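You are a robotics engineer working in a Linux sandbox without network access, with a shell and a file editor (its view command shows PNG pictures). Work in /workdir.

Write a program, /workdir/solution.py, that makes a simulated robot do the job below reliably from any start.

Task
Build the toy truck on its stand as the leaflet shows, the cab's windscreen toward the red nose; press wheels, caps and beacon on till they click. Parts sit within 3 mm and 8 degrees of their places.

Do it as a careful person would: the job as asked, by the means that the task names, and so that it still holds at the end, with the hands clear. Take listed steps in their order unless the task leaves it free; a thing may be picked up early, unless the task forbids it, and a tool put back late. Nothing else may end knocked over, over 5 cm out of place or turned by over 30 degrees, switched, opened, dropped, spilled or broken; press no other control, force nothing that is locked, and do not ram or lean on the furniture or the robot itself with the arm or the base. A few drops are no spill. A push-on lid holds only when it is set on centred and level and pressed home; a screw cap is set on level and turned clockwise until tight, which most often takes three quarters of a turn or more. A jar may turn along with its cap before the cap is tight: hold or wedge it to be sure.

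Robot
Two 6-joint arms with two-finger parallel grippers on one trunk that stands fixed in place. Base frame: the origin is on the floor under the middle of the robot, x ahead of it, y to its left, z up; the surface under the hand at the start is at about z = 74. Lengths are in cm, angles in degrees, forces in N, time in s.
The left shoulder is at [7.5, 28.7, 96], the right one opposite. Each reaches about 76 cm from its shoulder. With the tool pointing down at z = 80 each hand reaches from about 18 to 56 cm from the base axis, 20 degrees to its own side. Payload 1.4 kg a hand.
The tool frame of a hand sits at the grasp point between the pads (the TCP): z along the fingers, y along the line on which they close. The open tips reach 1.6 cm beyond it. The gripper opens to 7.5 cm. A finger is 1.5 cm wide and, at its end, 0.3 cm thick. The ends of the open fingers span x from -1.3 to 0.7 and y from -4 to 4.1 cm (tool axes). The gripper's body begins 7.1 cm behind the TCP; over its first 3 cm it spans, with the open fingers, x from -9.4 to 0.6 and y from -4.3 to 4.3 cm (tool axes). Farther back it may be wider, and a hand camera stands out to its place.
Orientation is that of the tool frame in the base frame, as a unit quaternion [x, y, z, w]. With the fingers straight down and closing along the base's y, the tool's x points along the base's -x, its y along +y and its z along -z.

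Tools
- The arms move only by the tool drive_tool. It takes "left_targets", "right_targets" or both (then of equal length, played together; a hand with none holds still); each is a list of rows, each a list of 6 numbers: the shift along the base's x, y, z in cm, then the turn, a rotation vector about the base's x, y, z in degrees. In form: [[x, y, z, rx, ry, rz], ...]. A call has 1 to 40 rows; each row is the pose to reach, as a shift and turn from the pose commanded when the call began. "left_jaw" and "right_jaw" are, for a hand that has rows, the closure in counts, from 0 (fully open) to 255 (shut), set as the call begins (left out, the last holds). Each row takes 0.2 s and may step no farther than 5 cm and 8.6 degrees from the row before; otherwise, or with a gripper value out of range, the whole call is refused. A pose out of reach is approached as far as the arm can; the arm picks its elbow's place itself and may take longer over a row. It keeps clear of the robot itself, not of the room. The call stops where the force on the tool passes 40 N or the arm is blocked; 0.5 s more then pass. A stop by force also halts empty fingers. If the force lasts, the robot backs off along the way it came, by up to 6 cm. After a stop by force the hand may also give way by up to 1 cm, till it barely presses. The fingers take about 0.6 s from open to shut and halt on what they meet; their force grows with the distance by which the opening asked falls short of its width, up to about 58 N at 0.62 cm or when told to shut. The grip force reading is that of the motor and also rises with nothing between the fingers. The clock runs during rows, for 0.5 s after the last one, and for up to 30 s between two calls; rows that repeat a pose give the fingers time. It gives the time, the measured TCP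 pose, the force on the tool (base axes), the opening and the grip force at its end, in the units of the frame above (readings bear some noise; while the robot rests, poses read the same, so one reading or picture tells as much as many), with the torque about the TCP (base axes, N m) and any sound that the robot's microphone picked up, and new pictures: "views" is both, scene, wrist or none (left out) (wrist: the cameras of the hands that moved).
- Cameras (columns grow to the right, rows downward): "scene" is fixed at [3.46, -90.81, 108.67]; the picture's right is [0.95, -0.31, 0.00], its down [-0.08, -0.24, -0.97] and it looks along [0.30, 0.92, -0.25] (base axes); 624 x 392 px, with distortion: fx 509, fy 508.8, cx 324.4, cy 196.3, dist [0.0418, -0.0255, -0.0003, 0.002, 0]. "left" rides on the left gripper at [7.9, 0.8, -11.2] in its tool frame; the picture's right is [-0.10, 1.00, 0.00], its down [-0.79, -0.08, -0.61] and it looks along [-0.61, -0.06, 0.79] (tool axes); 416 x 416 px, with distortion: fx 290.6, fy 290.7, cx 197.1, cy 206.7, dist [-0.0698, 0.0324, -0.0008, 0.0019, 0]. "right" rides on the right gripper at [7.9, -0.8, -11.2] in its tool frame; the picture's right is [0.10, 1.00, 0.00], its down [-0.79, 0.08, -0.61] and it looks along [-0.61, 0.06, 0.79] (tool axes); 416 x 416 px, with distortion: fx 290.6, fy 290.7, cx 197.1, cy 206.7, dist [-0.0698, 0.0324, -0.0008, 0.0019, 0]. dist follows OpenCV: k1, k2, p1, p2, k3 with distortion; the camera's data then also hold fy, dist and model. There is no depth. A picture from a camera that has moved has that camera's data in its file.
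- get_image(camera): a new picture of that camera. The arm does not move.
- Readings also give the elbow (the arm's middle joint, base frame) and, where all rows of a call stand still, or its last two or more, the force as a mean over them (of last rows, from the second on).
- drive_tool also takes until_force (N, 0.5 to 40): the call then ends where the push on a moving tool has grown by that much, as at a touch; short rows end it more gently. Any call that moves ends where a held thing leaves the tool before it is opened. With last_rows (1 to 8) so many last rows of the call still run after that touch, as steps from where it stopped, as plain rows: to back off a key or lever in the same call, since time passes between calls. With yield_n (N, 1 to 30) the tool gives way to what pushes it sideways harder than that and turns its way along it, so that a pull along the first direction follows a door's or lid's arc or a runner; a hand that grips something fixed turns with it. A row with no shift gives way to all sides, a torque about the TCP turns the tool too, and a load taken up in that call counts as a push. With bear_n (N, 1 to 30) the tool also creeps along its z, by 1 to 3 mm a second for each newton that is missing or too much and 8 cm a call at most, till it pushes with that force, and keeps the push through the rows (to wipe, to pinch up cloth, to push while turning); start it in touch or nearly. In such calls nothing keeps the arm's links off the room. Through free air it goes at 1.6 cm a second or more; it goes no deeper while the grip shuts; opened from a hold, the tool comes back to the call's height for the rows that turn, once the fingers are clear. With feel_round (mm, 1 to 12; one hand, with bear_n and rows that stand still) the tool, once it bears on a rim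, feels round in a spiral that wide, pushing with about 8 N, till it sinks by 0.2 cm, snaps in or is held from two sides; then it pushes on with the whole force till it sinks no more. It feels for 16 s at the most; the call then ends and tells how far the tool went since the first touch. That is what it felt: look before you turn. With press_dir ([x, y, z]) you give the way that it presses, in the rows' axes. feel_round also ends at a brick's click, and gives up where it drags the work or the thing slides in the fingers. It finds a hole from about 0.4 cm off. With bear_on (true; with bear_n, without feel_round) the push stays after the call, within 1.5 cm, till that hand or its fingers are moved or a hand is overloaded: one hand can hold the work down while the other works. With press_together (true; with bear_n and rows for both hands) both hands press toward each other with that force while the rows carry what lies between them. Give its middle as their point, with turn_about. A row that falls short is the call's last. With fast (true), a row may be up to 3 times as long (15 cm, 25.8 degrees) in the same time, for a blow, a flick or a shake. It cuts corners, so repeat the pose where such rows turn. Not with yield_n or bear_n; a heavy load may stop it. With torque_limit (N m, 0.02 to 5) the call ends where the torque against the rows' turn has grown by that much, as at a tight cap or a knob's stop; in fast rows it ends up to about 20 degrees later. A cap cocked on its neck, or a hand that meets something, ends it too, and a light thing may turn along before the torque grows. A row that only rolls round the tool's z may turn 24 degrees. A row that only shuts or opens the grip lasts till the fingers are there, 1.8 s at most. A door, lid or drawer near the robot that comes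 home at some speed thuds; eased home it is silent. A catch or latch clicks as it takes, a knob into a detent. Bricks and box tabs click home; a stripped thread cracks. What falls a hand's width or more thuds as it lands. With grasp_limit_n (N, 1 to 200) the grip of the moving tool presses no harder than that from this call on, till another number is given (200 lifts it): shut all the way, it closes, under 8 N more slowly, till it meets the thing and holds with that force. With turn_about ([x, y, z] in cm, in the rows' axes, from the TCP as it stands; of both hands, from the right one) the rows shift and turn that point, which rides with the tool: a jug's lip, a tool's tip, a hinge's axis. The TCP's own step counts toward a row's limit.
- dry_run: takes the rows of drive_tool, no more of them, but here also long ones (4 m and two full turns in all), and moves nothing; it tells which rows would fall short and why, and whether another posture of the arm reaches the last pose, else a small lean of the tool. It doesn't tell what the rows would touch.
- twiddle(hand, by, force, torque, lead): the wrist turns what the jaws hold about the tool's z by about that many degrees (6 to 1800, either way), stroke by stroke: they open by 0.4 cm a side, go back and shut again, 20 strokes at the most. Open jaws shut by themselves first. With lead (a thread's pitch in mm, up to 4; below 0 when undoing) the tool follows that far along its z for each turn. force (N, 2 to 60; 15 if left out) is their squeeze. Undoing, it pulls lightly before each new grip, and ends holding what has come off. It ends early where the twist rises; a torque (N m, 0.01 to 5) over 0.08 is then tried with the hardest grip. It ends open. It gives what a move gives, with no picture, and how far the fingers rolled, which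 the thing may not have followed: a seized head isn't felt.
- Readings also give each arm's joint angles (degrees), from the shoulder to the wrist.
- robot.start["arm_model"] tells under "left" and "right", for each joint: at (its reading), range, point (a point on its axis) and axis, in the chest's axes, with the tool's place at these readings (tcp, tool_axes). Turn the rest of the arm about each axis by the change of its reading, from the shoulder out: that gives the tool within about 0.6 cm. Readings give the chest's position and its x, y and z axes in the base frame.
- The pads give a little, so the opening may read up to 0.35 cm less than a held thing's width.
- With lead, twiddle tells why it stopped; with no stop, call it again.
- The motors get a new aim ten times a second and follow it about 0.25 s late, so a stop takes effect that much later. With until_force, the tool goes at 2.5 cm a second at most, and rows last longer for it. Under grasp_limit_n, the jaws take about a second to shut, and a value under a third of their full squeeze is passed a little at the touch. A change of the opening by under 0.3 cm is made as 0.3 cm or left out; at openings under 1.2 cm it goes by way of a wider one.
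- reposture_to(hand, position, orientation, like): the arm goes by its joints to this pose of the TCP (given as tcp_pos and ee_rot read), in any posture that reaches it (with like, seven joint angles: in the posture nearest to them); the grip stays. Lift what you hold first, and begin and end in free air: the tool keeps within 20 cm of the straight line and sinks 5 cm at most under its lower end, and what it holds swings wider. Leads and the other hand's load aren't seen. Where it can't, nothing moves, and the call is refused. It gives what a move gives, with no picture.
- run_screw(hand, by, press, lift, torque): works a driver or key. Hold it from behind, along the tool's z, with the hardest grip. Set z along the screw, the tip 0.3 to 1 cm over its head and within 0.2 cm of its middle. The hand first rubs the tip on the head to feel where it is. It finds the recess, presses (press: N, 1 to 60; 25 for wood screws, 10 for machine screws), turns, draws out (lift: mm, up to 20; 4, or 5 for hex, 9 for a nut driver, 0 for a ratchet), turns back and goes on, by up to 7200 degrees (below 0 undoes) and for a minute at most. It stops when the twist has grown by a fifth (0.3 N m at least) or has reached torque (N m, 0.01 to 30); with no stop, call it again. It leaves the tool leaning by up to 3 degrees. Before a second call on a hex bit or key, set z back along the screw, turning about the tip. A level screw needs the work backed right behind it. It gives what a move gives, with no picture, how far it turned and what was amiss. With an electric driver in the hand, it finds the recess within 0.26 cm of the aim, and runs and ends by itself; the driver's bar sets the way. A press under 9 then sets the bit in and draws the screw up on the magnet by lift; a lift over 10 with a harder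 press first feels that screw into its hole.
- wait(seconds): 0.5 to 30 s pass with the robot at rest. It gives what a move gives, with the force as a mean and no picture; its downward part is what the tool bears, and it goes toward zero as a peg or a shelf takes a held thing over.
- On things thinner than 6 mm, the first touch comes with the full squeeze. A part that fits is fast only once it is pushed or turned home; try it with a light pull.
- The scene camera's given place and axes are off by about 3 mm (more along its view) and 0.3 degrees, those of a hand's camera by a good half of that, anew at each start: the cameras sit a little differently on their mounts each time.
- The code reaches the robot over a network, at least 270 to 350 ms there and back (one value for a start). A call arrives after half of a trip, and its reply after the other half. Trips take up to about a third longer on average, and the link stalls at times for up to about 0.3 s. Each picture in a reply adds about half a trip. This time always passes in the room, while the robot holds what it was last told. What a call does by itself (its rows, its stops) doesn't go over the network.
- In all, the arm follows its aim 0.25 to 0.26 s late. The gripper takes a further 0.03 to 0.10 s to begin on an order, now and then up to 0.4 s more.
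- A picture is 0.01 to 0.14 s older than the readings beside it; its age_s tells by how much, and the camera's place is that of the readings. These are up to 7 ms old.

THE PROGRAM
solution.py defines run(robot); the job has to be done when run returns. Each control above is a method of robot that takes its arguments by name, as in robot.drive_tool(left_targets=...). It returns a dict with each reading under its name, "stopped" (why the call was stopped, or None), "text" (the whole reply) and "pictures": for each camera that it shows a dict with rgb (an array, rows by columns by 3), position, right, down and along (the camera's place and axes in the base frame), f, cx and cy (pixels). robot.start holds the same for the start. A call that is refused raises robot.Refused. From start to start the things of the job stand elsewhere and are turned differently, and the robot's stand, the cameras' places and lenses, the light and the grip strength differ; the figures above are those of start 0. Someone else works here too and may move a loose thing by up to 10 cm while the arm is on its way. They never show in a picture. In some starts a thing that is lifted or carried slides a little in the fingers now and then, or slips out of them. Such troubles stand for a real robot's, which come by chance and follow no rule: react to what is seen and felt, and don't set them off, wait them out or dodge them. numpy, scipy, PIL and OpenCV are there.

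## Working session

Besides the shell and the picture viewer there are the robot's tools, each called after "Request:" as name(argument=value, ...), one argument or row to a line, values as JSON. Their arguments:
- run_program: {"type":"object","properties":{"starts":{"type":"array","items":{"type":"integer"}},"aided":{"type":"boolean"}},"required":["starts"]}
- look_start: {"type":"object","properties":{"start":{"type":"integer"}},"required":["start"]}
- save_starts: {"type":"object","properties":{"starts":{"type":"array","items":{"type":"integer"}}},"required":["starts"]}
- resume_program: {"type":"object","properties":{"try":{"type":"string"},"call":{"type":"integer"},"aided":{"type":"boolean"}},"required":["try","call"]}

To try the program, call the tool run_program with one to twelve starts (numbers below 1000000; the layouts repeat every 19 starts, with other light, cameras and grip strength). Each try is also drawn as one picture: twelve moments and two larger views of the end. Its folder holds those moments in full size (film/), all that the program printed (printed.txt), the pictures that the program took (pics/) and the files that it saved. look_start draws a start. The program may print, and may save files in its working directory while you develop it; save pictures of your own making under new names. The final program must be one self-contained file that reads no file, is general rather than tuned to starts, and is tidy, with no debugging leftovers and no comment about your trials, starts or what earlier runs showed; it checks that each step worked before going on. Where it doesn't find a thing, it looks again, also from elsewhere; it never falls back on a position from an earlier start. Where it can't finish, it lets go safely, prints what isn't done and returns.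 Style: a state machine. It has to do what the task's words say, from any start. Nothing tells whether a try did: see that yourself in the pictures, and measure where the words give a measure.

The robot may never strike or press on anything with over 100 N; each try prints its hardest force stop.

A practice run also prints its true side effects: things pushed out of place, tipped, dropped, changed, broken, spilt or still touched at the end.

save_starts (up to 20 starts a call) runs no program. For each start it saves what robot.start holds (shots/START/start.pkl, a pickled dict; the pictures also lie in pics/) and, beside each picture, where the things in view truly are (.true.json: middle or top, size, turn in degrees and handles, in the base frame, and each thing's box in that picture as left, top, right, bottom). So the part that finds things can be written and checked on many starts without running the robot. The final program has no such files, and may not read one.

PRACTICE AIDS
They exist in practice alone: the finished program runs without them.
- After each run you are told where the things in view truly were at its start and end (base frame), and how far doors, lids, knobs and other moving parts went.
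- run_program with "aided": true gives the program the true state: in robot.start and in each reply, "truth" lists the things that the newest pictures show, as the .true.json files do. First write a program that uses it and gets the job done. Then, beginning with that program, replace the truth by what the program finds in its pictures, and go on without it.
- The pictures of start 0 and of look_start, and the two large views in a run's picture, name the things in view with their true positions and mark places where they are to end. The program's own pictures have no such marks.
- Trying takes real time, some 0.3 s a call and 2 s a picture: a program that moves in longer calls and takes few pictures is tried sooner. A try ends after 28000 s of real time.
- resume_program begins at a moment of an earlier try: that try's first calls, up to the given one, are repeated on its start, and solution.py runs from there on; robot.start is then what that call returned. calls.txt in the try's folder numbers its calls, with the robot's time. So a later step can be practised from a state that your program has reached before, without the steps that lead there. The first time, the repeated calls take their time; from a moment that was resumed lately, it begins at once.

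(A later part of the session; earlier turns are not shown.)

```bash
cd /workdir && cat src/k_job.py
```

```text
# ---------------------------------------------------------------- the job

class Job:
    """A state machine: each state is a method that gives the next one, and a setback leads to recover."""

    SURVEY = [(13, -15), (15, 3), (31, 6), (29, -14), (44, -13), (44, 5)]
    SEARCH = [(0, 0), (0, -9), (-7, 3), (7, 3), (-7, -3), (7, -3)]
    PECKS = [(0, 0), (0, 0), (0, 1), (0, -1), (1, 0), (-1, 0), (0, 2), (0, -2), (1, 1), (-1, -1), (1, -1), (-1, 1)]
    PATIENCE = 12

    def __init__(self, robot):
        self.scene = Scene(robot.start)
        self.hands = {name: Hand(robot, self.scene, name) for name in SIDES}
        self.hand = self.hands['right']
        self.steps, self.failures, self.sweeps = [], 0, 0
        self.seats = self.seat = self.thing = self.move = self.spin = None
        for hand in self.hands.values():
            hand.take(robot.start)
            self.scene.check_fingers(hand.view)

    def run(self, state):
        while state:
            try:
                state = state()
            except Setback as setback:
                print('Setback: %s.' % setback)
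                self.failures += 1
                state = self.recover if self.failures < self.PATIENCE + 3 else None

    # ------------------------------------------------------------ helpers

    def use(self, name):
        """Makes one hand the working one and parks the other."""
        for hand in self.hands.values():
            if hand.name != name:
                self.hand = hand
                hand.park()
        self.hand = self.hands[name]
        return self.hand

    def nearer(self, point):
        """The hand to look at a point with: the working one, unless the point is far on the other side."""
        side = self.hand.side * (1 if self.hand.side * point[1] > -8 else -1)
        return self.use('left' if side > 0 else 'right')

    def wanted(self):
        """The kinds of which not all parts are known."""
        return [kind for kind in LOOSE_KINDS if sum(thing.sure for thing in self.scene.of_kind(kind)) < kind.count]

    def glance(self, point, distance, steepness, azimuth=None, kinds=None, keen=False):
        view = self.hand.look_at(point, distance, steepness * DEG, None if azimuth is None else azimuth * DEG)
        if view:
            self.scene.check_fingers(view)
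            if not self.scene.leaflet:
                self.scene.find_leaflet(view)
            self.scene.discover(view, self.wanted() if kinds is None else kinds, keen)
        return view

    def bearing(self, point):
        """The direction, in degrees, from the working arm's shoulder to a point."""
        return np.arctan2(point[1] - self.hand.side * SHOULDER[1], point[0] - SHOULDER[0]) / DEG

    def loose(self):
        return [thing for thing in self.scene.of_kind(self.seats[0].kind) if not thing.fitted]

    def aim(self, frame):
        """The tool's pose at which the held part has this pose; a round one may spin to suit the planned grasp."""
        grip = self.hand.grip
        if self.thing.kind.spun:
            planned = inverse(self.move.grasp)
            grip = pose(grip[:3, 3], swing(planned[:3, 2], grip[:3, 2]) @ planned[:3, :3])
        return frame @ inverse(grip)

    def before(self, short, offset=0.0):
        """The tool's pose with the held part this far short of its seat."""
        return self.aim(shifted(self.seat.pose(short, self.move.lean) @ self.spin, offset))

    def slipped_out(self):
        return self.hand.opening < self.move.width - 0.45

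    def watch_load(self):
        """Follows the held part in the last picture, in case it has slid in the fingers."""
        hand = self.hand
        if self.slipped_out():
            raise Setback('the %s slipped out of the fingers' % self.thing)
        fit = hand.view.fits.get(self.thing)
        if fit and fit.expected > 8 and (not fit.taken or fit.surprise > 12):
            self.scene.relocate(hand.view, self.thing, spread([0.25, 0.01, 0.25], [1, 10, 1], hand.tool[:3, :3]))

    def allow_slip(self):
        self.scene.belief.loosen(self.thing, spread([0.05, 0.002, 0.05], [0.2, 2, 0.2]))

    def let_go(self, parent, doubt, frame=None):
        """Opens the fingers and lifts the hand; the part is expected to stay, or to settle in the given pose."""
        hand, belief = self.hand, self.scene.belief
        belief.hand_over(self.thing, parent)
        if frame is not None:
            belief.put(self.thing, inverse(self.scene.frame(parent)) @ frame, np.zeros((6, 6)), parent)
        belief.loosen(self.thing, doubt)
        hand.load = None
        hand.jaws(min(self.move.width + 0.6, OPEN))
        hand.rise(look=True)

    def vacate(self, seat):
        """Takes a seat, and all that rests on its part, to be empty again."""
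        for other in sum(self.steps, []):
            if other.base is seat and other.thing:
                self.vacate(other)
        self.scene.belief.hand_over(seat.thing, None)
        seat.thing.fitted = seat.thing.sure = seat.done = False
        seat.thing = None

    def sits(self, seat, views=3):
        """Looks, from more than one side if need be, whether a part is in its seat."""
        scene, thing = self.scene, seat.thing
        for azimuth in (None, 50, -50, 0)[:views + 1]:
            if azimuth is not None:
                point = scene.frame(thing)[:3, 3]
                self.nearer(point)
                scene.belief.loosen(thing, spread(0.05, 1.5))
                if not self.glance(point, 17, 60, self.bearing(point) + azimuth, []):
                    continue
                if not self.hand.sees(thing):
                    scene.relocate(self.hand.view, thing, spread(0.3, 10))
            if self.hand.sees(thing) and seat.holds(scene.frame(thing)):
                return True
        return False

    # ------------------------------------------------------------ finding things

    def find_chassis(self):
        for name, point in (('right', (45, -3)), ('left', (50, 3)), ('right', (38, -10)), ('left', (40, 8))):
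            view = self.use(name).look_at(np.r_[point, CHASSIS_LEVEL], 36, 68 * DEG, 0)
            if view and self.scene.find_chassis(view):
                self.steps = leaflet_steps(self.scene)
                return self.survey
        return self.finish

    def survey(self):
        """Each hand looks at the chassis from several sides, which calibrates it, and then over its half of the table."""
        scene = self.scene
        for name in ('right', 'left'):
            side = self.use(name).side
            for distance, steepness, azimuth in ((28, 68, -20), (22, 50, -60), (22, 45, 10), (20, 70, -90)):
                self.glance(scene.frame(scene.chassis)[:3, 3], distance, steepness, side * azimuth, [])
            self.glance(apply(scene.frame(scene.chassis), (0, -14, 0)), 26, 75, 0)
            for along, across in self.SURVEY:
                self.glance(apply(scene.frame(scene.mat), (-side * along, across, 0)), 27, 72, 0)
        for deck in scene.of_kind(DECK):
            scene.deck_rests = inverse(scene.frame(scene.chassis)) @ scene.frame(deck)
        return self.choose

    def choose(self):
        """Takes up the first step of the leaflet that is not done."""
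        self.seats = next(filter(None, ([seat for seat in step if not seat.done] for step in self.steps)), None)
        if not self.seats or self.failures >= self.PATIENCE:
            return self.finish
        for seat in self.seats:
            if seat.thing:
                self.seat, self.thing = seat, seat.thing
                return self.check
        if not self.loose():
            return self.search
        self.thing = max(self.loose(), key=lambda thing: thing.quality + 0.1 * min(thing.sightings, 3) - 0.3 * thing.troubles)
        return self.study

    def search(self):
        """Looks for a missing part: first where there was a sign of one, then all over the table."""
        scene, kind = self.scene, self.seats[0].kind
        points = [point for other, point in reversed(scene.hints) if other is kind]
        scene.hints = [hint for hint in scene.hints if hint[0] is not kind]
        views = [(point, distance, azimuth) for point in points for distance, azimuth in ((26, 0), (19, 60))]
        for side in sorted((1, -1), key=lambda side: side != self.hand.side) if not points else ():
            for along, across in [(0, -12), (5, 8)] + self.SURVEY:
                offset = np.array(self.SEARCH[self.sweeps % len(self.SEARCH)])
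                views.append((apply(scene.frame(scene.mat), (*(offset + (-side * along, across)), 0)), 24, (50, -50, 0)[self.sweeps % 3]))
        for point, distance, azimuth in views:
            self.nearer(point)
            self.glance(point, distance, 70, self.bearing(point) + azimuth, [kind], keen=bool(points))
            if self.loose():
                for rest in points[1:]:
                    scene.hint(kind, rest)
                return self.choose
        if points:
            return self.search
        self.sweeps += 1
        self.failures += 2
        return self.choose

    def study(self):
        """Looks closely at the part till two pictures agree on it and, if it has a hole, on which end that is."""
        scene, thing = self.scene, self.thing
        self.nearer(scene.frame(thing)[:3, 3])
        for azimuth in (-40, 40, -90, 90, 0):
            frame = scene.frame(thing)
            bearing, steepness = self.bearing(frame[:3, 3]) + azimuth, 62
            if thing.kind in HOLLOW and abs(frame[2, 2]) < 0.6 and azimuth:
                along = np.arctan2(frame[1, 2], frame[0, 2]) / DEG
                bearing, steepness = bearing + (along - bearing + 90) % 180 - 90, 45
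            view = self.glance(frame[:3, 3], 19, steepness, bearing)
            if thing not in scene.things:
                return self.choose
            if view and scene.review(view, thing) and (thing.kind not in HOLLOW or scene.check_ends(view, thing)):
                thing.sure = True
                return self.plan
            if thing.misses > 1:
                break
        scene.forget(thing)
        raise Setback('the %s is not to be seen clearly' % thing)

    def plan(self):
        self.move = Planner(self.scene, self.thing, self.seats, self.failures).plan()
        if not self.move:
            self.thing.troubles += 1
            raise Setback('no way to take the %s' % self.thing)
        self.seat = self.move.seat
        return self.pick

    # ------------------------------------------------------------ carrying

    def pick(self):
        scene, thing, move = self.scene, self.thing, self.move
        scene.belief.values[thing] = scene.belief.values[thing] @ inverse(scene.frame(thing)) @ move.source
        hand = self.use(move.hand)
        hand.hover(shifted(scene.frame(thing) @ move.grasp, 3.5 * EZ), look=True, opening=move.opening)
        if thing not in scene.things or thing.misses:
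            return self.study if thing in scene.things else self.choose
        hand.take_slack(-EZ)
        hand.approach(shifted(scene.frame(thing) @ move.grasp, 1.3 * EZ), -EZ, 2.0, look=True)
        if thing not in scene.things:
            raise Setback('the %s is gone' % thing)
        hand.approach(scene.frame(thing) @ move.grasp, -EZ, 1.3)
        hand.jaws(0)
        if not -0.45 < hand.opening - move.width < 0.2:
            hand.jaws(move.opening)
            thing.troubles += 1
            scene.belief.loosen(thing, spread(0.5, 15))
            raise Setback('the fingers missed the %s' % thing)
        scene.grasp(hand.name, thing, move.grasp[:3, 1])
        hand.load = thing
        hand.rise(look=True)
        self.watch_load()
        return self.bring if move.seat else self.put_down

    def put_down(self):
        """Sets the part down on the mat, to take it again in a better way."""
        hand, target = self.hand, self.move.target
        self.allow_slip()
        hand.hover(self.aim(shifted(target, 2 * EZ)), look=True)
        self.watch_load()
        hand.take_slack(-EZ)
        hand.advance(self.aim(target), 0.5)
        self.let_go(None, spread(0.2, 10))
        return self.study if self.thing in self.scene.things else self.choose

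    def bring(self):
        """Carries the part to a point above the mouth of its seat."""
        hand, seat = self.hand, self.seat
        self.spin = inverse(seat.pose(seat.short, self.move.lean)) @ self.move.target
        self.allow_slip()
        hand.hover(shifted(self.before(seat.stroke + 1.0), 1.5 * EZ), look=True)
        self.watch_load()
        hand.take_slack(seat.inward)
        return self.insert

    def line_up(self, offset):
        """Brings the part up to the mouth, again and again, till the pictures show it in line."""
        hand, seat = self.hand, self.seat
        for attempt in range(5):
            hand.approach(self.before(seat.stroke + 0.3, offset), seat.inward, sway=0.2, look=True)
            self.watch_load()
            error = twist_between(hand.tool, self.before(seat.stroke + 0.3, offset))
            shape = self.thing.shape
            points = apply(self.scene.frame(self.thing), -shape.half[2:, None] * EZ if self.thing.kind.spun else shape.corners)
            misses = np.cross(error[:3] + np.cross(error[3:], points - hand.tool[:3, 3]), seat.inward)
            if np.linalg.norm(misses, axis=1).max() < 0.05 + 0.004 * shape.radius + 0.015 * attempt:
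                break

    def insert(self):
        """Feels for the mouth with light pushes, a little aside each time, and slides the part in."""
        hand, seat, scene = self.hand, self.seat, self.scene
        across = scene.frame(seat.base.thing)[:3, :2]
        for peck in self.PECKS:
            offset = across @ peck * 0.1
            self.line_up(offset)
            hand.advance(self.before(seat.probe, offset))
            left = (scene.frame(self.thing)[:3, 3] - seat.pose()[:3, 3]) @ -seat.inward
            aside = np.linalg.norm((scene.frame(self.thing)[:3, 3] - seat.pose()[:3, 3]) @ across)
            if left < seat.entered and aside < 0.4 and not self.slipped_out():
                if seat.probe > seat.short:
                    hand.advance(self.before(seat.short, offset), 0.6)
                return self.release
            hand.advance(self.before(seat.stroke + 0.6, offset), 0.6)
            self.allow_slip()
            if seat.kind is WHEEL:
                scene.belief.loosen(seat.base.thing, spread(0.06, 1.5))
        raise Setback('the %s does not go in' % self.thing)

    def release(self):
        hand, seat, thing = self.hand, self.seat, self.thing
        seat.thing, thing.fitted = thing, True
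        if seat.kind is WHEEL:
            hand.advance(shifted(hand.tool, 0.15 * seat.inward))
            self.scene.belief.loosen(seat.base.thing, spread(0.08, 2))
        self.let_go(seat.base.thing, spread(0.1, 3), seat.pose(seat.short * seat.push_fit) @ self.spin)
        return self.check

    def check(self):
        """Makes sure by sight that the part sits in its seat."""
        seat = self.seat
        if not self.sits(seat):
            self.vacate(seat)
            raise Setback('the %s does not sit in its place' % self.thing)
        if seat.push_fit and not seat.done:
            return self.squeeze if seat.kind is WHEEL else self.press
        seat.done, self.failures, self.sweeps = True, 0, 0
        return self.choose

    # ------------------------------------------------------------ pressing home

    def come_down(self, poses, opening, without):
        """Brings a hand to just above the best of these poses, and gives that pose in the frame of the seat's base."""
        scene, base = self.scene, self.seat.base.thing
        name, tool = best_pose(scene, poses, opening, without, self.hand.name)
        local = inverse(scene.frame(base)) @ tool
        hand = self.use(name)
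        hand.hover(shifted(tool, 3 * EZ), look=True, opening=opening)
        hand.take_slack(-EZ)
        hand.approach(shifted(scene.frame(base) @ local, 1.2 * EZ), -EZ, 1.8, look=True)
        return local

    def squeeze(self):
        """Presses a wheel onto its axle between the fingers, so that nothing pushes on the truck."""
        scene, seat = self.scene, self.seat
        local = self.come_down(squeezing_poses(seat), 5.2, [seat.thing, seat.base.thing])
        hand = self.hand
        hand.approach(scene.frame(seat.base.thing) @ local, -EZ, 1.2)
        clicks = hand.clicks
        hand.jaws(0)
        hand.jaws(5.0)
        scene.belief.loosen(seat.base.thing, spread(0.08, 2))
        return self.pressed(hand.clicks > clicks)

    def press(self):
        """Presses a cap or the beacon down with the shut fingertips."""
        scene, seat = self.scene, self.seat
        local = self.come_down(pressing_poses(seat), 0, [seat.thing])
        hand, tool = self.hand, scene.frame(seat.base.thing) @ local
        hand.approach(shifted(tool, 0.4 * EZ), -EZ, 0.8)
        clicks = hand.clicks
        hand.advance(tool)
        for force in (18, 30):
            if hand.clicks == clicks:
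                hand.push(shifted(tool, -0.1 * EZ), FINGERTIPS, -force * EZ)
        return self.pressed(hand.clicks > clicks)

    def pressed(self, clicked):
        seat = self.seat
        if clicked:
            seat.done = True
            self.scene.belief.put(seat.thing, seat.frame, spread(0.04, 1), seat.base.thing)
        self.hand.rise(look=True)
        if not clicked:
            raise Setback('the %s did not click' % self.thing)
        return self.check

    # ------------------------------------------------------------ setbacks and the end

    def recover(self):
        """Backs off, and gets the hand empty: a held part goes back to where it was taken."""
        hand, scene = self.hand, self.scene
        if hand.load and self.slipped_out():
            scene.forget(hand.load)
            hand.load = None
        if hand.tool[2, 3] < CRUISE + 4:
            hand.rise(2.8)
        if not hand.load:
            return self.choose if self.steps else self.find_chassis
        self.thing.troubles += 1
        self.move.target = shifted(self.move.source, 0.1 * EZ)
        return self.put_down

    def finish(self):
        """Takes the hands away, and tells what is not done."""
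        for step in self.steps:
            if not all(seat.done for seat in step):
                print('Not done: %d of %d, %s.' % (sum(not seat.done for seat in step), len(step), step[0].kind))
        if not self.steps:
            print('Not done: the chassis was not found.')
        for hand in self.hands.values():
            hand.park()
        return None
```

```bash
cd /workdir && cat src/a_geom.py src/b_shapes.py src/c_parts.py
```

```text
"""Builds the toy truck on its stand, step by step as the leaflet shows.

Lengths are in cm, angles in radians unless a name says degrees, and poses are 4 x 4 matrices.
"""
from functools import lru_cache
from itertools import product

import cv2
import numpy as np
from scipy.optimize import least_squares
from scipy.spatial import ConvexHull, cKDTree
from scipy.spatial.transform import Rotation

# ---------------------------------------------------------------- geometry

DEG = np.pi / 180
EX, EY, EZ = np.eye(3)


def unit(v):
    v = np.asarray(v, float)
    return v / (np.linalg.norm(v, axis=-1, keepdims=True) + 1e-12)


def turn(axis, angle=1.0):
    """Rotation matrix of the rotation vector axis * angle."""
    return cv2.Rodrigues(np.asarray(axis, float) * angle)[0]


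def rotvec(matrix):
    sine = np.array([matrix[2, 1] - matrix[1, 2], matrix[0, 2] - matrix[2, 0], matrix[1, 0] - matrix[0, 1]]) / 2
    size, cosine = np.sqrt(sine @ sine), (matrix[0, 0] + matrix[1, 1] + matrix[2, 2] - 1) / 2
    if cosine < -0.9:
        return Rotation.from_matrix(matrix).as_rotvec()
    return sine * np.arctan2(size, cosine) / max(size, 1e-12)


def pose(position=(0, 0, 0), rotation=None):
    result = np.eye(4)
    result[:3, 3] = position
    if rotation is not None:
        result[:3, :3] = rotation
    return result


def flat_pose(x, y, z, yaw):
    return pose((x, y, z), turn(EZ, yaw))


def yaw_of(frame):
    return np.arctan2(frame[1, 0], frame[0, 0])


def inverse(frame):
    return pose(-frame[:3, :3].T @ frame[:3, 3], frame[:3, :3].T)


def apply(frame, points):
    return np.asarray(points, float) @ frame[:3, :3].T + frame[:3, 3]


def shifted(frame, offset):
    return pose(frame[:3, 3] + offset, frame[:3, :3])


def twisted(frame, twist):
    """The frame shifted by twist[:3] and turned about its origin by twist[3:], in base axes."""
    return pose(frame[:3, 3] + twist[:3], turn(twist[3:]) @ frame[:3, :3])


def twist_between(start, end):
    return np.r_[end[:3, 3] - start[:3, 3], rotvec(end[:3, :3] @ start[:3, :3].T)]


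def about(point, rotation):
    """The motion that turns space about a point."""
    return pose(point - rotation @ point, rotation)


def swing(source, target):
    """The least rotation that takes one direction into another."""
    axis = np.cross(source, target)
    angle = np.arctan2(np.linalg.norm(axis), np.dot(source, target))
    if np.linalg.norm(axis) < 1e-9:
        axis = np.cross(source, np.eye(3)[np.argmin(np.abs(source))])
    return turn(unit(axis), angle)


def axes_from(y_axis, z_axis):
    """Rotation with the given y axis and a z axis as near as may be to the given one."""
    y_axis = unit(y_axis)
    x_axis = unit(np.cross(y_axis, z_axis))
    return np.column_stack([x_axis, y_axis, np.cross(x_axis, y_axis)])


def angle_between(a, b):
    return np.arccos(np.clip(np.dot(unit(a), unit(b)), -1, 1))


def spread(shift, rotation, axes=None):
    """Covariance of a twist from its deviations (cm, degrees) along the given axes."""
    deviations = np.r_[np.broadcast_to(shift, 3), np.broadcast_to(rotation, 3) * DEG]
    basis = np.kron(np.eye(2), np.eye(3) if axes is None else axes)
    return basis @ np.diag(deviations ** 2) @ basis.T


def ramp(value, zero, one):
    return np.clip((value - zero) / (one - zero), 0, 1)


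# ---------------------------------------------------------------- shapes

COLOURS = ['any', 'mat', 'wood', 'red', 'orange', 'yellow', 'blue', 'green', 'white', 'bright', 'grey', 'black']


class Solid:
    """A convex prism: an outline in x and y that runs from low to high in z.

    high may give a height for each corner, which makes the top slope.
    """

    def __init__(self, outline, low, high, colour, top=None, smooth=False, frame=None, taper=1.0):
        outline = np.asarray(outline, float)
        middle = outline.mean(axis=0)
        count = len(outline)
        frame = np.eye(4) if frame is None else frame
        lower = np.c_[outline, np.full(count, low)]
        upper = np.c_[middle + (outline - middle) * taper, np.broadcast_to(high, count)]
        self.corners = apply(frame, np.r_[lower, upper])
        lower, upper = self.corners[:count], self.corners[count:]
        sides = unit(np.cross(np.roll(lower, -1, axis=0) - lower, upper - lower))
        roof = unit(np.cross(upper[1] - upper[0], upper[2] - upper[0]))
        normals = np.r_[sides, [-frame[:3, 2], roof]]
        anchors = np.r_[lower, [lower[0], upper[0]]]
        self.planes = np.c_[normals, -(normals * anchors).sum(axis=1)]
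        self.colours = [colour] * (count + 1) + [top or colour]
        self.edges = []
        for i in range(count):
            j = (i + 1) % count
            self.edges += [(lower[i], lower[j], i, count, True), (upper[j], upper[i], i, count + 1, True),
                           (lower[j], upper[j], i, j, not smooth)]

    def top(self, frame, x, y, grow):
        """The height of the solid at this pose over each point of the floor; 0 beside it."""
        normals = self.planes[:, :3] @ frame[:3, :3].T
        offsets = self.planes[:, 3] - normals @ frame[:3, 3] - grow * np.hypot(normals[:, 0], normals[:, 1])
        rise = np.where(np.abs(normals[:, 2]) < 1e-4, 1e-4, normals[:, 2])
        heights = -(x[..., None] * normals[:, 0] + y[..., None] * normals[:, 1] + offsets) / rise
        top, bottom = heights[..., rise > 0].min(axis=-1), heights[..., rise < 0].max(axis=-1)
        return np.where(top >= bottom, top, 0)


def rectangle(x_low, x_high, y_low, y_high):
    (x0, x1), (y0, y1) = sorted((x_low, x_high)), sorted((y_low, y_high))
    return np.array([[x0, y0], [x1, y0], [x1, y1], [x0, y1]], float)


def circle(radius, x=0.0, y=0.0, count=24):
    angles = (np.arange(count) + 0.5) * 2 * np.pi / count
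    reach = radius * (1 + (np.pi / count) ** 2 / 3)
    return np.c_[x + reach * np.cos(angles), y + reach * np.sin(angles)]


def box(x_low, x_high, y_low, y_high, z_low, z_high, colour, **options):
    return Solid(rectangle(x_low, x_high, y_low, y_high), z_low, z_high, colour, **options)


def cylinder(radius, low, high, colour, x=0.0, y=0.0, count=24, **options):
    return Solid(circle(radius, x, y, count), low, high, colour, smooth=True, **options)


def fence(x_low, x_high, y_low, y_high, wall, height, colour):
    """Four low walls whose outer faces form the given rectangle."""
    (x0, x1), (y0, y1) = sorted((x_low, x_high)), sorted((y_low, y_high))
    return [box(x0, x1, y0, y0 + wall, 0, height, colour), box(x0, x1, y1 - wall, y1, 0, height, colour),
            box(x0, x0 + wall, y0, y1, 0, height, colour), box(x1 - wall, x1, y0, y1, 0, height, colour)]


def patch(outline, height, colour, ground, frame=None):
    """A flat mark of one colour on a face of another."""
    frame = np.eye(4) if frame is None else frame
    return apply(frame, np.c_[outline, np.full(len(outline), height)]), frame[:3, 2], colour, ground


class Shape:
    """A rigid thing of solids and marks, with points along the edges that a camera can find.

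    Each point has a tangent and, for the faces to its left and right, a normal and a colour.
    Solids given as plain take up room and hide things, but their edges are not sought.
    """

    def __init__(self, solids, marks=(), plain=(), step=0.2, creases=True):
        self.solids = list(solids) + list(plain)
        self.corners = np.concatenate([solid.corners for solid in self.solids])
        self.planes = np.concatenate([solid.planes for solid in self.solids])
        self.first_plane = np.cumsum([0] + [len(solid.planes) for solid in self.solids[:-1]])
        self.middle, self.half = (self.corners.min(axis=0) + self.corners.max(axis=0)) / 2, np.ptp(self.corners, axis=0) / 2
        self.radius = np.linalg.norm(self.corners - self.middle, axis=1).max()
        lines = [(a, b, solid.planes[left, :3], solid.planes[right, :3], solid.colours[left],
                  solid.colours[right], sharp and (creases or solid.colours[left] != solid.colours[right]))
                 for solid in solids for a, b, left, right, sharp in solid.edges]
        solid_lines = len(lines)
        for outline, normal, colour, ground in marks:
            lines += [(a, b, normal, normal, colour, ground, True)
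                      for a, b in zip(outline, np.roll(outline, -1, axis=0))]
        rows = []
        for index, (a, b, left, right, left_colour, right_colour, sharp) in enumerate(lines):
            length = np.linalg.norm(b - a)
            count = max(1, int(round(length / step)))
            for share in (np.arange(count) + 0.5) / count:
                rows.append([*(a + share * (b - a)), *((b - a) / length), *left, *right,
                             COLOURS.index(left_colour), COLOURS.index(right_colour), sharp,
                             length / count / step, index >= solid_lines])
        rows = self.without_seams(np.array(rows, float).reshape(-1, 17))
        self.points, self.tangents, self.left, self.right = (rows[:, i:i + 3] for i in (0, 3, 6, 9))
        self.colours = rows[:, 12:14].astype(int)
        self.sharp = rows[:, 14] > 0
        self.weights = np.minimum(rows[:, 15], 1)
        self.telling = rows[:, 16] > 0
        cloud = np.r_[self.corners, self.points]
        self.cloud = cloud[np.unique(np.round(cloud / 0.22), axis=0, return_index=True)[1]]

    def without_seams(self, rows):
        """Drops edge points that are buried or lie in a plain joint; a half buried edge becomes a flat line."""
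        points, tangents, marked = rows[:, :3], rows[:, 3:6], rows[:, 16] > 0
        bare, flush = [], []
        colours = np.array([COLOURS.index(solid.colours[0]) for solid in self.solids])
        for normals, sense in ((rows[:, 6:9], 1), (rows[:, 9:12], -1)):
            inward = 0.03 * sense * np.cross(normals, tangents)
            bare.append(self.distance(points + inward + 0.01 * normals) > 0)
            beyond = self.distances(points - inward - 0.01 * normals)
            flush.append((beyond.min(axis=1) < 0) & (colours[beyond.argmin(axis=1)] == rows[:, 12])
                         & (self.distance(points - inward + 0.01 * normals) > 0))
        seam = ((bare[0] & flush[0]) | (bare[1] & flush[1])) & (bare[0] != bare[1])
        only_left, only_right = bare[0] & ~bare[1] & ~marked, bare[1] & ~bare[0] & ~marked
        rows[only_left, 9:12], rows[only_left, 13] = rows[only_left, 6:9], 0
        rows[only_right, 6:9], rows[only_right, 12] = rows[only_right, 9:12], 0
        return rows[(bare[0] | bare[1]) & (marked | ~seam)]

    def hides(self, eye, points, grow=0.0, short=0.06):
        """Which of the points (own frame) lie in or behind this shape, seen from the eye."""
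        start = self.planes[:, :3] @ eye + self.planes[:, 3] - grow
        rays = points - eye
        rate = rays @ self.planes[:, :3].T
        crossing = -start / np.where(np.abs(rate) < 1e-9, 1e-9, rate)
        entry = np.maximum.reduceat(np.where(rate < 0, crossing, 0), self.first_plane, axis=1)
        leave = np.minimum.reduceat(np.where(rate >= 0, crossing, 9), self.first_plane, axis=1)
        limit = 1 - short / np.linalg.norm(rays, axis=1)
        return (entry < np.minimum(leave, limit[:, None])).any(axis=1)

    def distances(self, points):
        """A lower bound of each point's distance from each solid, negative inside it."""
        return np.maximum.reduceat(points @ self.planes[:, :3].T + self.planes[:, 3], self.first_plane, axis=1)

    def distance(self, points):
        return self.distances(points).min(axis=1)

    def near(self, points, margin):
        """Those of the points that lie within a margin of the shape's bounding box."""
        return points[(np.abs(points - self.middle) < self.half + margin).all(axis=1)]

# ---------------------------------------------------------------- the kit

TABLE_LEVEL, MAT_LEVEL, CHASSIS_LEVEL = 74.0, 75.1, 77.1
CORNERS = [(1, 1), (1, -1), (-1, 1), (-1, -1)]
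POST_X, POST_Y, POST_HEIGHT = 8.4, 1.9, 3.5
AXLE_X = 2.06
MAT_BOX = (-33.8, 33.8, -19.5, 10.4)
ALONG_X = pose(rotation=axes_from(EZ, EX))
ALONG_Y = pose(rotation=axes_from(EX, EY))


def face(position, normal):
    """A frame on an upright face: x runs level along it, y up and z out."""
    return pose(position, axes_from(EZ, normal))


def chassis_shape():
    """The chassis on its stand: x points to the nose, and the origin is on the plate's top."""
    floor = MAT_LEVEL - CHASSIS_LEVEL
    solids = [box(-9.3, 9.3, -3.9, 3.9, -0.4, 0, 'wood'), box(-10.2, 10.2, -2.15, 2.15, floor, -0.4, 'wood')]
    marks = [patch(rectangle(7.7, 9.3, -1.1, 1.1), 0, 'red', 'any')]
    for sx, sy in CORNERS:
        solids += fence(sx * 0.7, sx * 7.6, sy * 1.4, sy * 3.9, 0.2, 0.6, 'wood')
        solids.append(cylinder(0.24, 0, POST_HEIGHT, 'wood', sx * POST_X, sy * POST_Y, count=12))
    for side in (1, -1):
        solids += [box(-1.6, 1.6, side * 4.0, side * 4.8, floor, 0, 'wood'),
                   box(side * 9.4, side * 10.2, -1.2, 1.2, -0.4, 0, 'wood')]
        marks.append(patch(rectangle(7.7, 9.3, side * 2.7, side * 3.9), 0, 'red', 'any'))
    return Shape(solids, marks, step=0.25)


def mat_shape():
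    """The mat, in the axes of the chassis that stands on it, with the origin on its top."""
    return Shape([], [patch(rectangle(*MAT_BOX), 0, 'mat', 'any')], step=1.0,
                 plain=[box(*MAT_BOX, TABLE_LEVEL - MAT_LEVEL, -0.02, 'wood')])


def leaflet_shape():
    """The leaflet on its easel, in the chassis's axes, with the origin at the middle of its foot."""
    lean = pose(rotation=turn(EX, 60 * DEG))
    outline = rectangle(-22, 22, 0, 30.5)
    return Shape([], [patch(outline, 0, 'white', 'any', lean)], step=1.0,
                 plain=[Solid(outline, -3, -0.02, 'white', frame=lean)])


def motor_shape():
    """x points to the gearbox end and z along the axle."""
    can = circle(1.0, count=28)
    can[:, 1] = can[:, 1].clip(-0.72, 0.72)
    can = can[np.sort(ConvexHull(can).vertices)]
    solids = [box(-0.55, 3.15, -1.1, 1.1, -0.93, 0.93, 'yellow'),
              Solid(can, -2.75, -0.55, 'grey', smooth=True, frame=ALONG_X),
              Solid(can, -3.15, -2.75, 'black', smooth=True, frame=ALONG_X),
              cylinder(0.44, 0.93, 1.33, 'any', AXLE_X, count=12),
              cylinder(0.26, 1.33, 2.25, 'any', AXLE_X, count=12)]
    return Shape(solids, step=0.15)


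def wheel_shape():
    """z points out of the closed face."""
    hole = patch(circle(0.28, count=16), 0, 'any', 'red', pose((0, 0, -0.78), turn(EX, np.pi)))
    return Shape([cylinder(2.1, -0.52, 0.52, 'black', count=48), cylinder(2.03, 0.52, 0.78, 'red', count=48),
                  cylinder(2.03, -0.78, -0.52, 'red', count=48)], [hole], creases=False)


def sleeve_shape(colour, radius, length, hole, through):
    """A spacer, cap or beacon: the hole is at the end toward -z."""
    below = pose((0, 0, -length / 2), turn(EX, np.pi))
    marks = [patch(circle(hole, count=12), 0, 'any', colour, below)]
    if through:
        marks.append(patch(circle(hole, count=12), length / 2, 'any', colour))
    return Shape([cylinder(radius, -length / 2, length / 2, colour)], marks, step=0.12)


def cab_shape():
    """x points out of the windscreen, and the origin is in the middle of the box."""
    marks = [patch(rectangle(-1.9, 1.9, 0.1, 1.55), 0, 'any', 'orange', face((2.0, 0, 0), EX))]
    for side in (1, -1):
        marks.append(patch(rectangle(-side * 0.1, -side * 1.6, 0.2, 1.4), 0, 'any', 'orange',
                           face((0, side * 2.3, 0), side * EY)))
    return Shape([box(-2.0, 2.0, -2.3, 2.3, -1.8, 1.8, 'orange'), cylinder(0.24, 1.8, 2.55, 'any', count=12)], marks)


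def battery_shape():
    return Shape([box(low, high, -1.3, 1.3, -0.8, 0.8, colour)
                  for low, high, colour in ((-2.3, -0.73, 'black'), (-0.73, 0.73, 'white'), (0.73, 2.3, 'black'))])


def deck_shape():
    """x points to the cab's frame, and the origin is on the plate's top."""
    solids = ([box(-9.3, 9.3, -2.8, 2.8, -0.4, 0, 'white')] + fence(2.3, 6.9, -2.6, 2.6, 0.2, 0.5, 'orange')
              + fence(-6.2, -1.0, -1.6, 1.6, 0.2, 0.5, 'wood'))
    marks = [patch(circle(0.28, sx * POST_X, sy * POST_Y, 12), 0, 'any', 'white') for sx, sy in CORNERS]
    return Shape(solids, marks, step=0.25)


class Kind:
    """A sort of part: its shape, the colour it is found by, and the ways it can rest on a level."""

    def __init__(self, name, count, shape, colour, rests, sizes=None, anchor=(0, 0, 0), spun=False, period=360):
        self.name, self.count, self.shape, self.colour = name, count, shape, colour
        self.sizes, self.anchor, self.spun, self.period = sizes, np.array(anchor, float), spun, period
        self.rests = []
        for rotation in rests:
            upright = spun and abs(rotation[2, 2]) > 0.99
            yaws = [0.0] if upright else np.arange(0, period, 20) * DEG
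            self.rests.append((rotation, -(shape.corners @ rotation[2]).min(), yaws))

    def __repr__(self):
        return self.name

    def apart(self, frame, other):
        """How far two poses are from taking up the same room."""
        if self.spun:
            return (np.linalg.norm(frame[:3, 3] - other[:3, 3])
                    + self.shape.radius * np.linalg.norm(np.cross(frame[:3, 2], other[:3, 2])))
        twists = [twist_between(frame @ flat_pose(0, 0, 0, angle * DEG), other) for angle in range(0, 360, self.period)]
        return min(np.linalg.norm(twist[:3]) + self.shape.radius * np.linalg.norm(twist[3:]) / 2 for twist in twists)


def rolled(*degrees):
    return [turn(EX, angle * DEG) for angle in degrees]


def pitched(*degrees):
    return [turn(EY, angle * DEG) for angle in degrees]


CHASSIS = Kind('chassis', 1, chassis_shape(), 'wood', [])
MAT = Kind('mat', 1, mat_shape(), 'mat', [])
LEAFLET = Kind('leaflet', 1, leaflet_shape(), 'white', [])
DECK = Kind('deck', 1, deck_shape(), 'orange', rolled(0), (1.5, 16), anchor=(4.6, 0, 0.3))
MOTOR = Kind('motor', 4, motor_shape(), 'yellow', rolled(0, 90, -90, 140, -140) + pitched(90, -90), (2, 22), anchor=(1.3, 0, 0))
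WHEEL = Kind('wheel', 4, wheel_shape(), 'red', rolled(0, 90), (2, 26), spun=True)
SPACER = Kind('spacer', 4, sleeve_shape('blue', 0.65, 2.3, 0.27, True), 'blue', rolled(0, 90), (0.6, 6), spun=True, period=180)
CAP = Kind('cap', 4, sleeve_shape('white', 0.65, 1.4, 0.25, False), 'bright', rolled(0, 90), (0.5, 4.5), spun=True)
BEACON = Kind('beacon', 1, sleeve_shape('green', 0.8, 1.8, 0.25, False), 'green', rolled(0, 90), (0.8, 7), spun=True)
CAB = Kind('cab', 1, cab_shape(), 'orange', rolled(0, 90, -90) + pitched(90, -90), (7, 45))
BATTERY = Kind('battery', 1, battery_shape(), 'bright', rolled(0, 90), (1.5, 9), period=180)
LOOSE_KINDS = [DECK, MOTOR, WHEEL, CAB, SPACER, BEACON, CAP, BATTERY]
HOLLOW = [WHEEL, CAP, BEACON]

# ---------------------------------------------------------------- the robot's own parts

PLATFORM = Shape([], plain=[box(-30, 16.8, -45, 45, 79, 86.3, 'black'), box(-12, 8, -9, 9, 79, 170, 'black')])
FINGER_OUTLINES = [([(0.56, 1.6), (-0.64, 1.6), (-2.78, -1.2), (0.6, -1.2)], 0.27, 0.75),
                   ([(0.6, -1.2), (-2.9, -1.2), (-6.2, -4.0), (0.6, -4.0)], 0.75, 1.75),
                   ([(0.6, -4.0), (-6.2, -4.0), (-9.4, -5.1), (-9.4, -7.1), (0.6, -7.1)], 2.4, 2.4)]


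def finger_solids(side, opening):
    """The sections of one finger in the tool frame, from its tip back."""
    frame = pose((0, side * (opening / 2 + 0.03), 0), np.column_stack([EX, -side * EZ, side * EY]))
    solids = []
    for outline, thin, thick in FINGER_OUTLINES:
        outline = np.array(outline)[::-side]
        heights = np.interp(outline[:, 1], [outline[:, 1].min(), outline[:, 1].max()], [thick, thin])
        solids.append(Solid(outline * [1, -side], 0, heights, 'black', frame=frame))
    return solids


@lru_cache(maxsize=200)
def finger_shape(opening):
    """Both fingers and the gripper's body, as the hand's own camera sees them."""
    left, right = finger_solids(1, opening), finger_solids(-1, opening)
    return Shape([left[0], right[0]], plain=left[1:] + right[1:] + [box(-9.4, 0.8, -6.4, 6.4, -10, -5.6, 'black')],
                 creases=False)


@lru_cache(maxsize=200)
def hand_shape(side, opening):
    """The room that a hand takes up, with its wrist and camera, and with some to spare far from the tips."""
    camera = pose((7.9, 0.78 * side, -11.3), axes_from([-0.79, -0.08 * side, -0.61], [-0.61, -0.06 * side, 0.79]))
    reach = opening / 2 + 2.7
    body = [box(-9.7, 0.8, -reach, reach, -7.1, -4.9, 'black'), box(-9.4, 0.8, -5.0, 5.0, -8.6, -7.1, 'black'),
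            box(-9.0, -1.0, -3.4, 3.4, -11.4, -8.6, 'black'), cylinder(3.2, -19.5, -11.4, 'black', -4.4, count=8),
            box(-2.0, 8.0, -1.2, 1.2, -13.0, -11.4, 'black'), box(-1.3, 1.3, -1.3, 1.3, -2.5, 0.3, 'black', frame=camera)]
    return Shape(finger_solids(1, opening) + finger_solids(-1, opening) + body, step=0.45)
```

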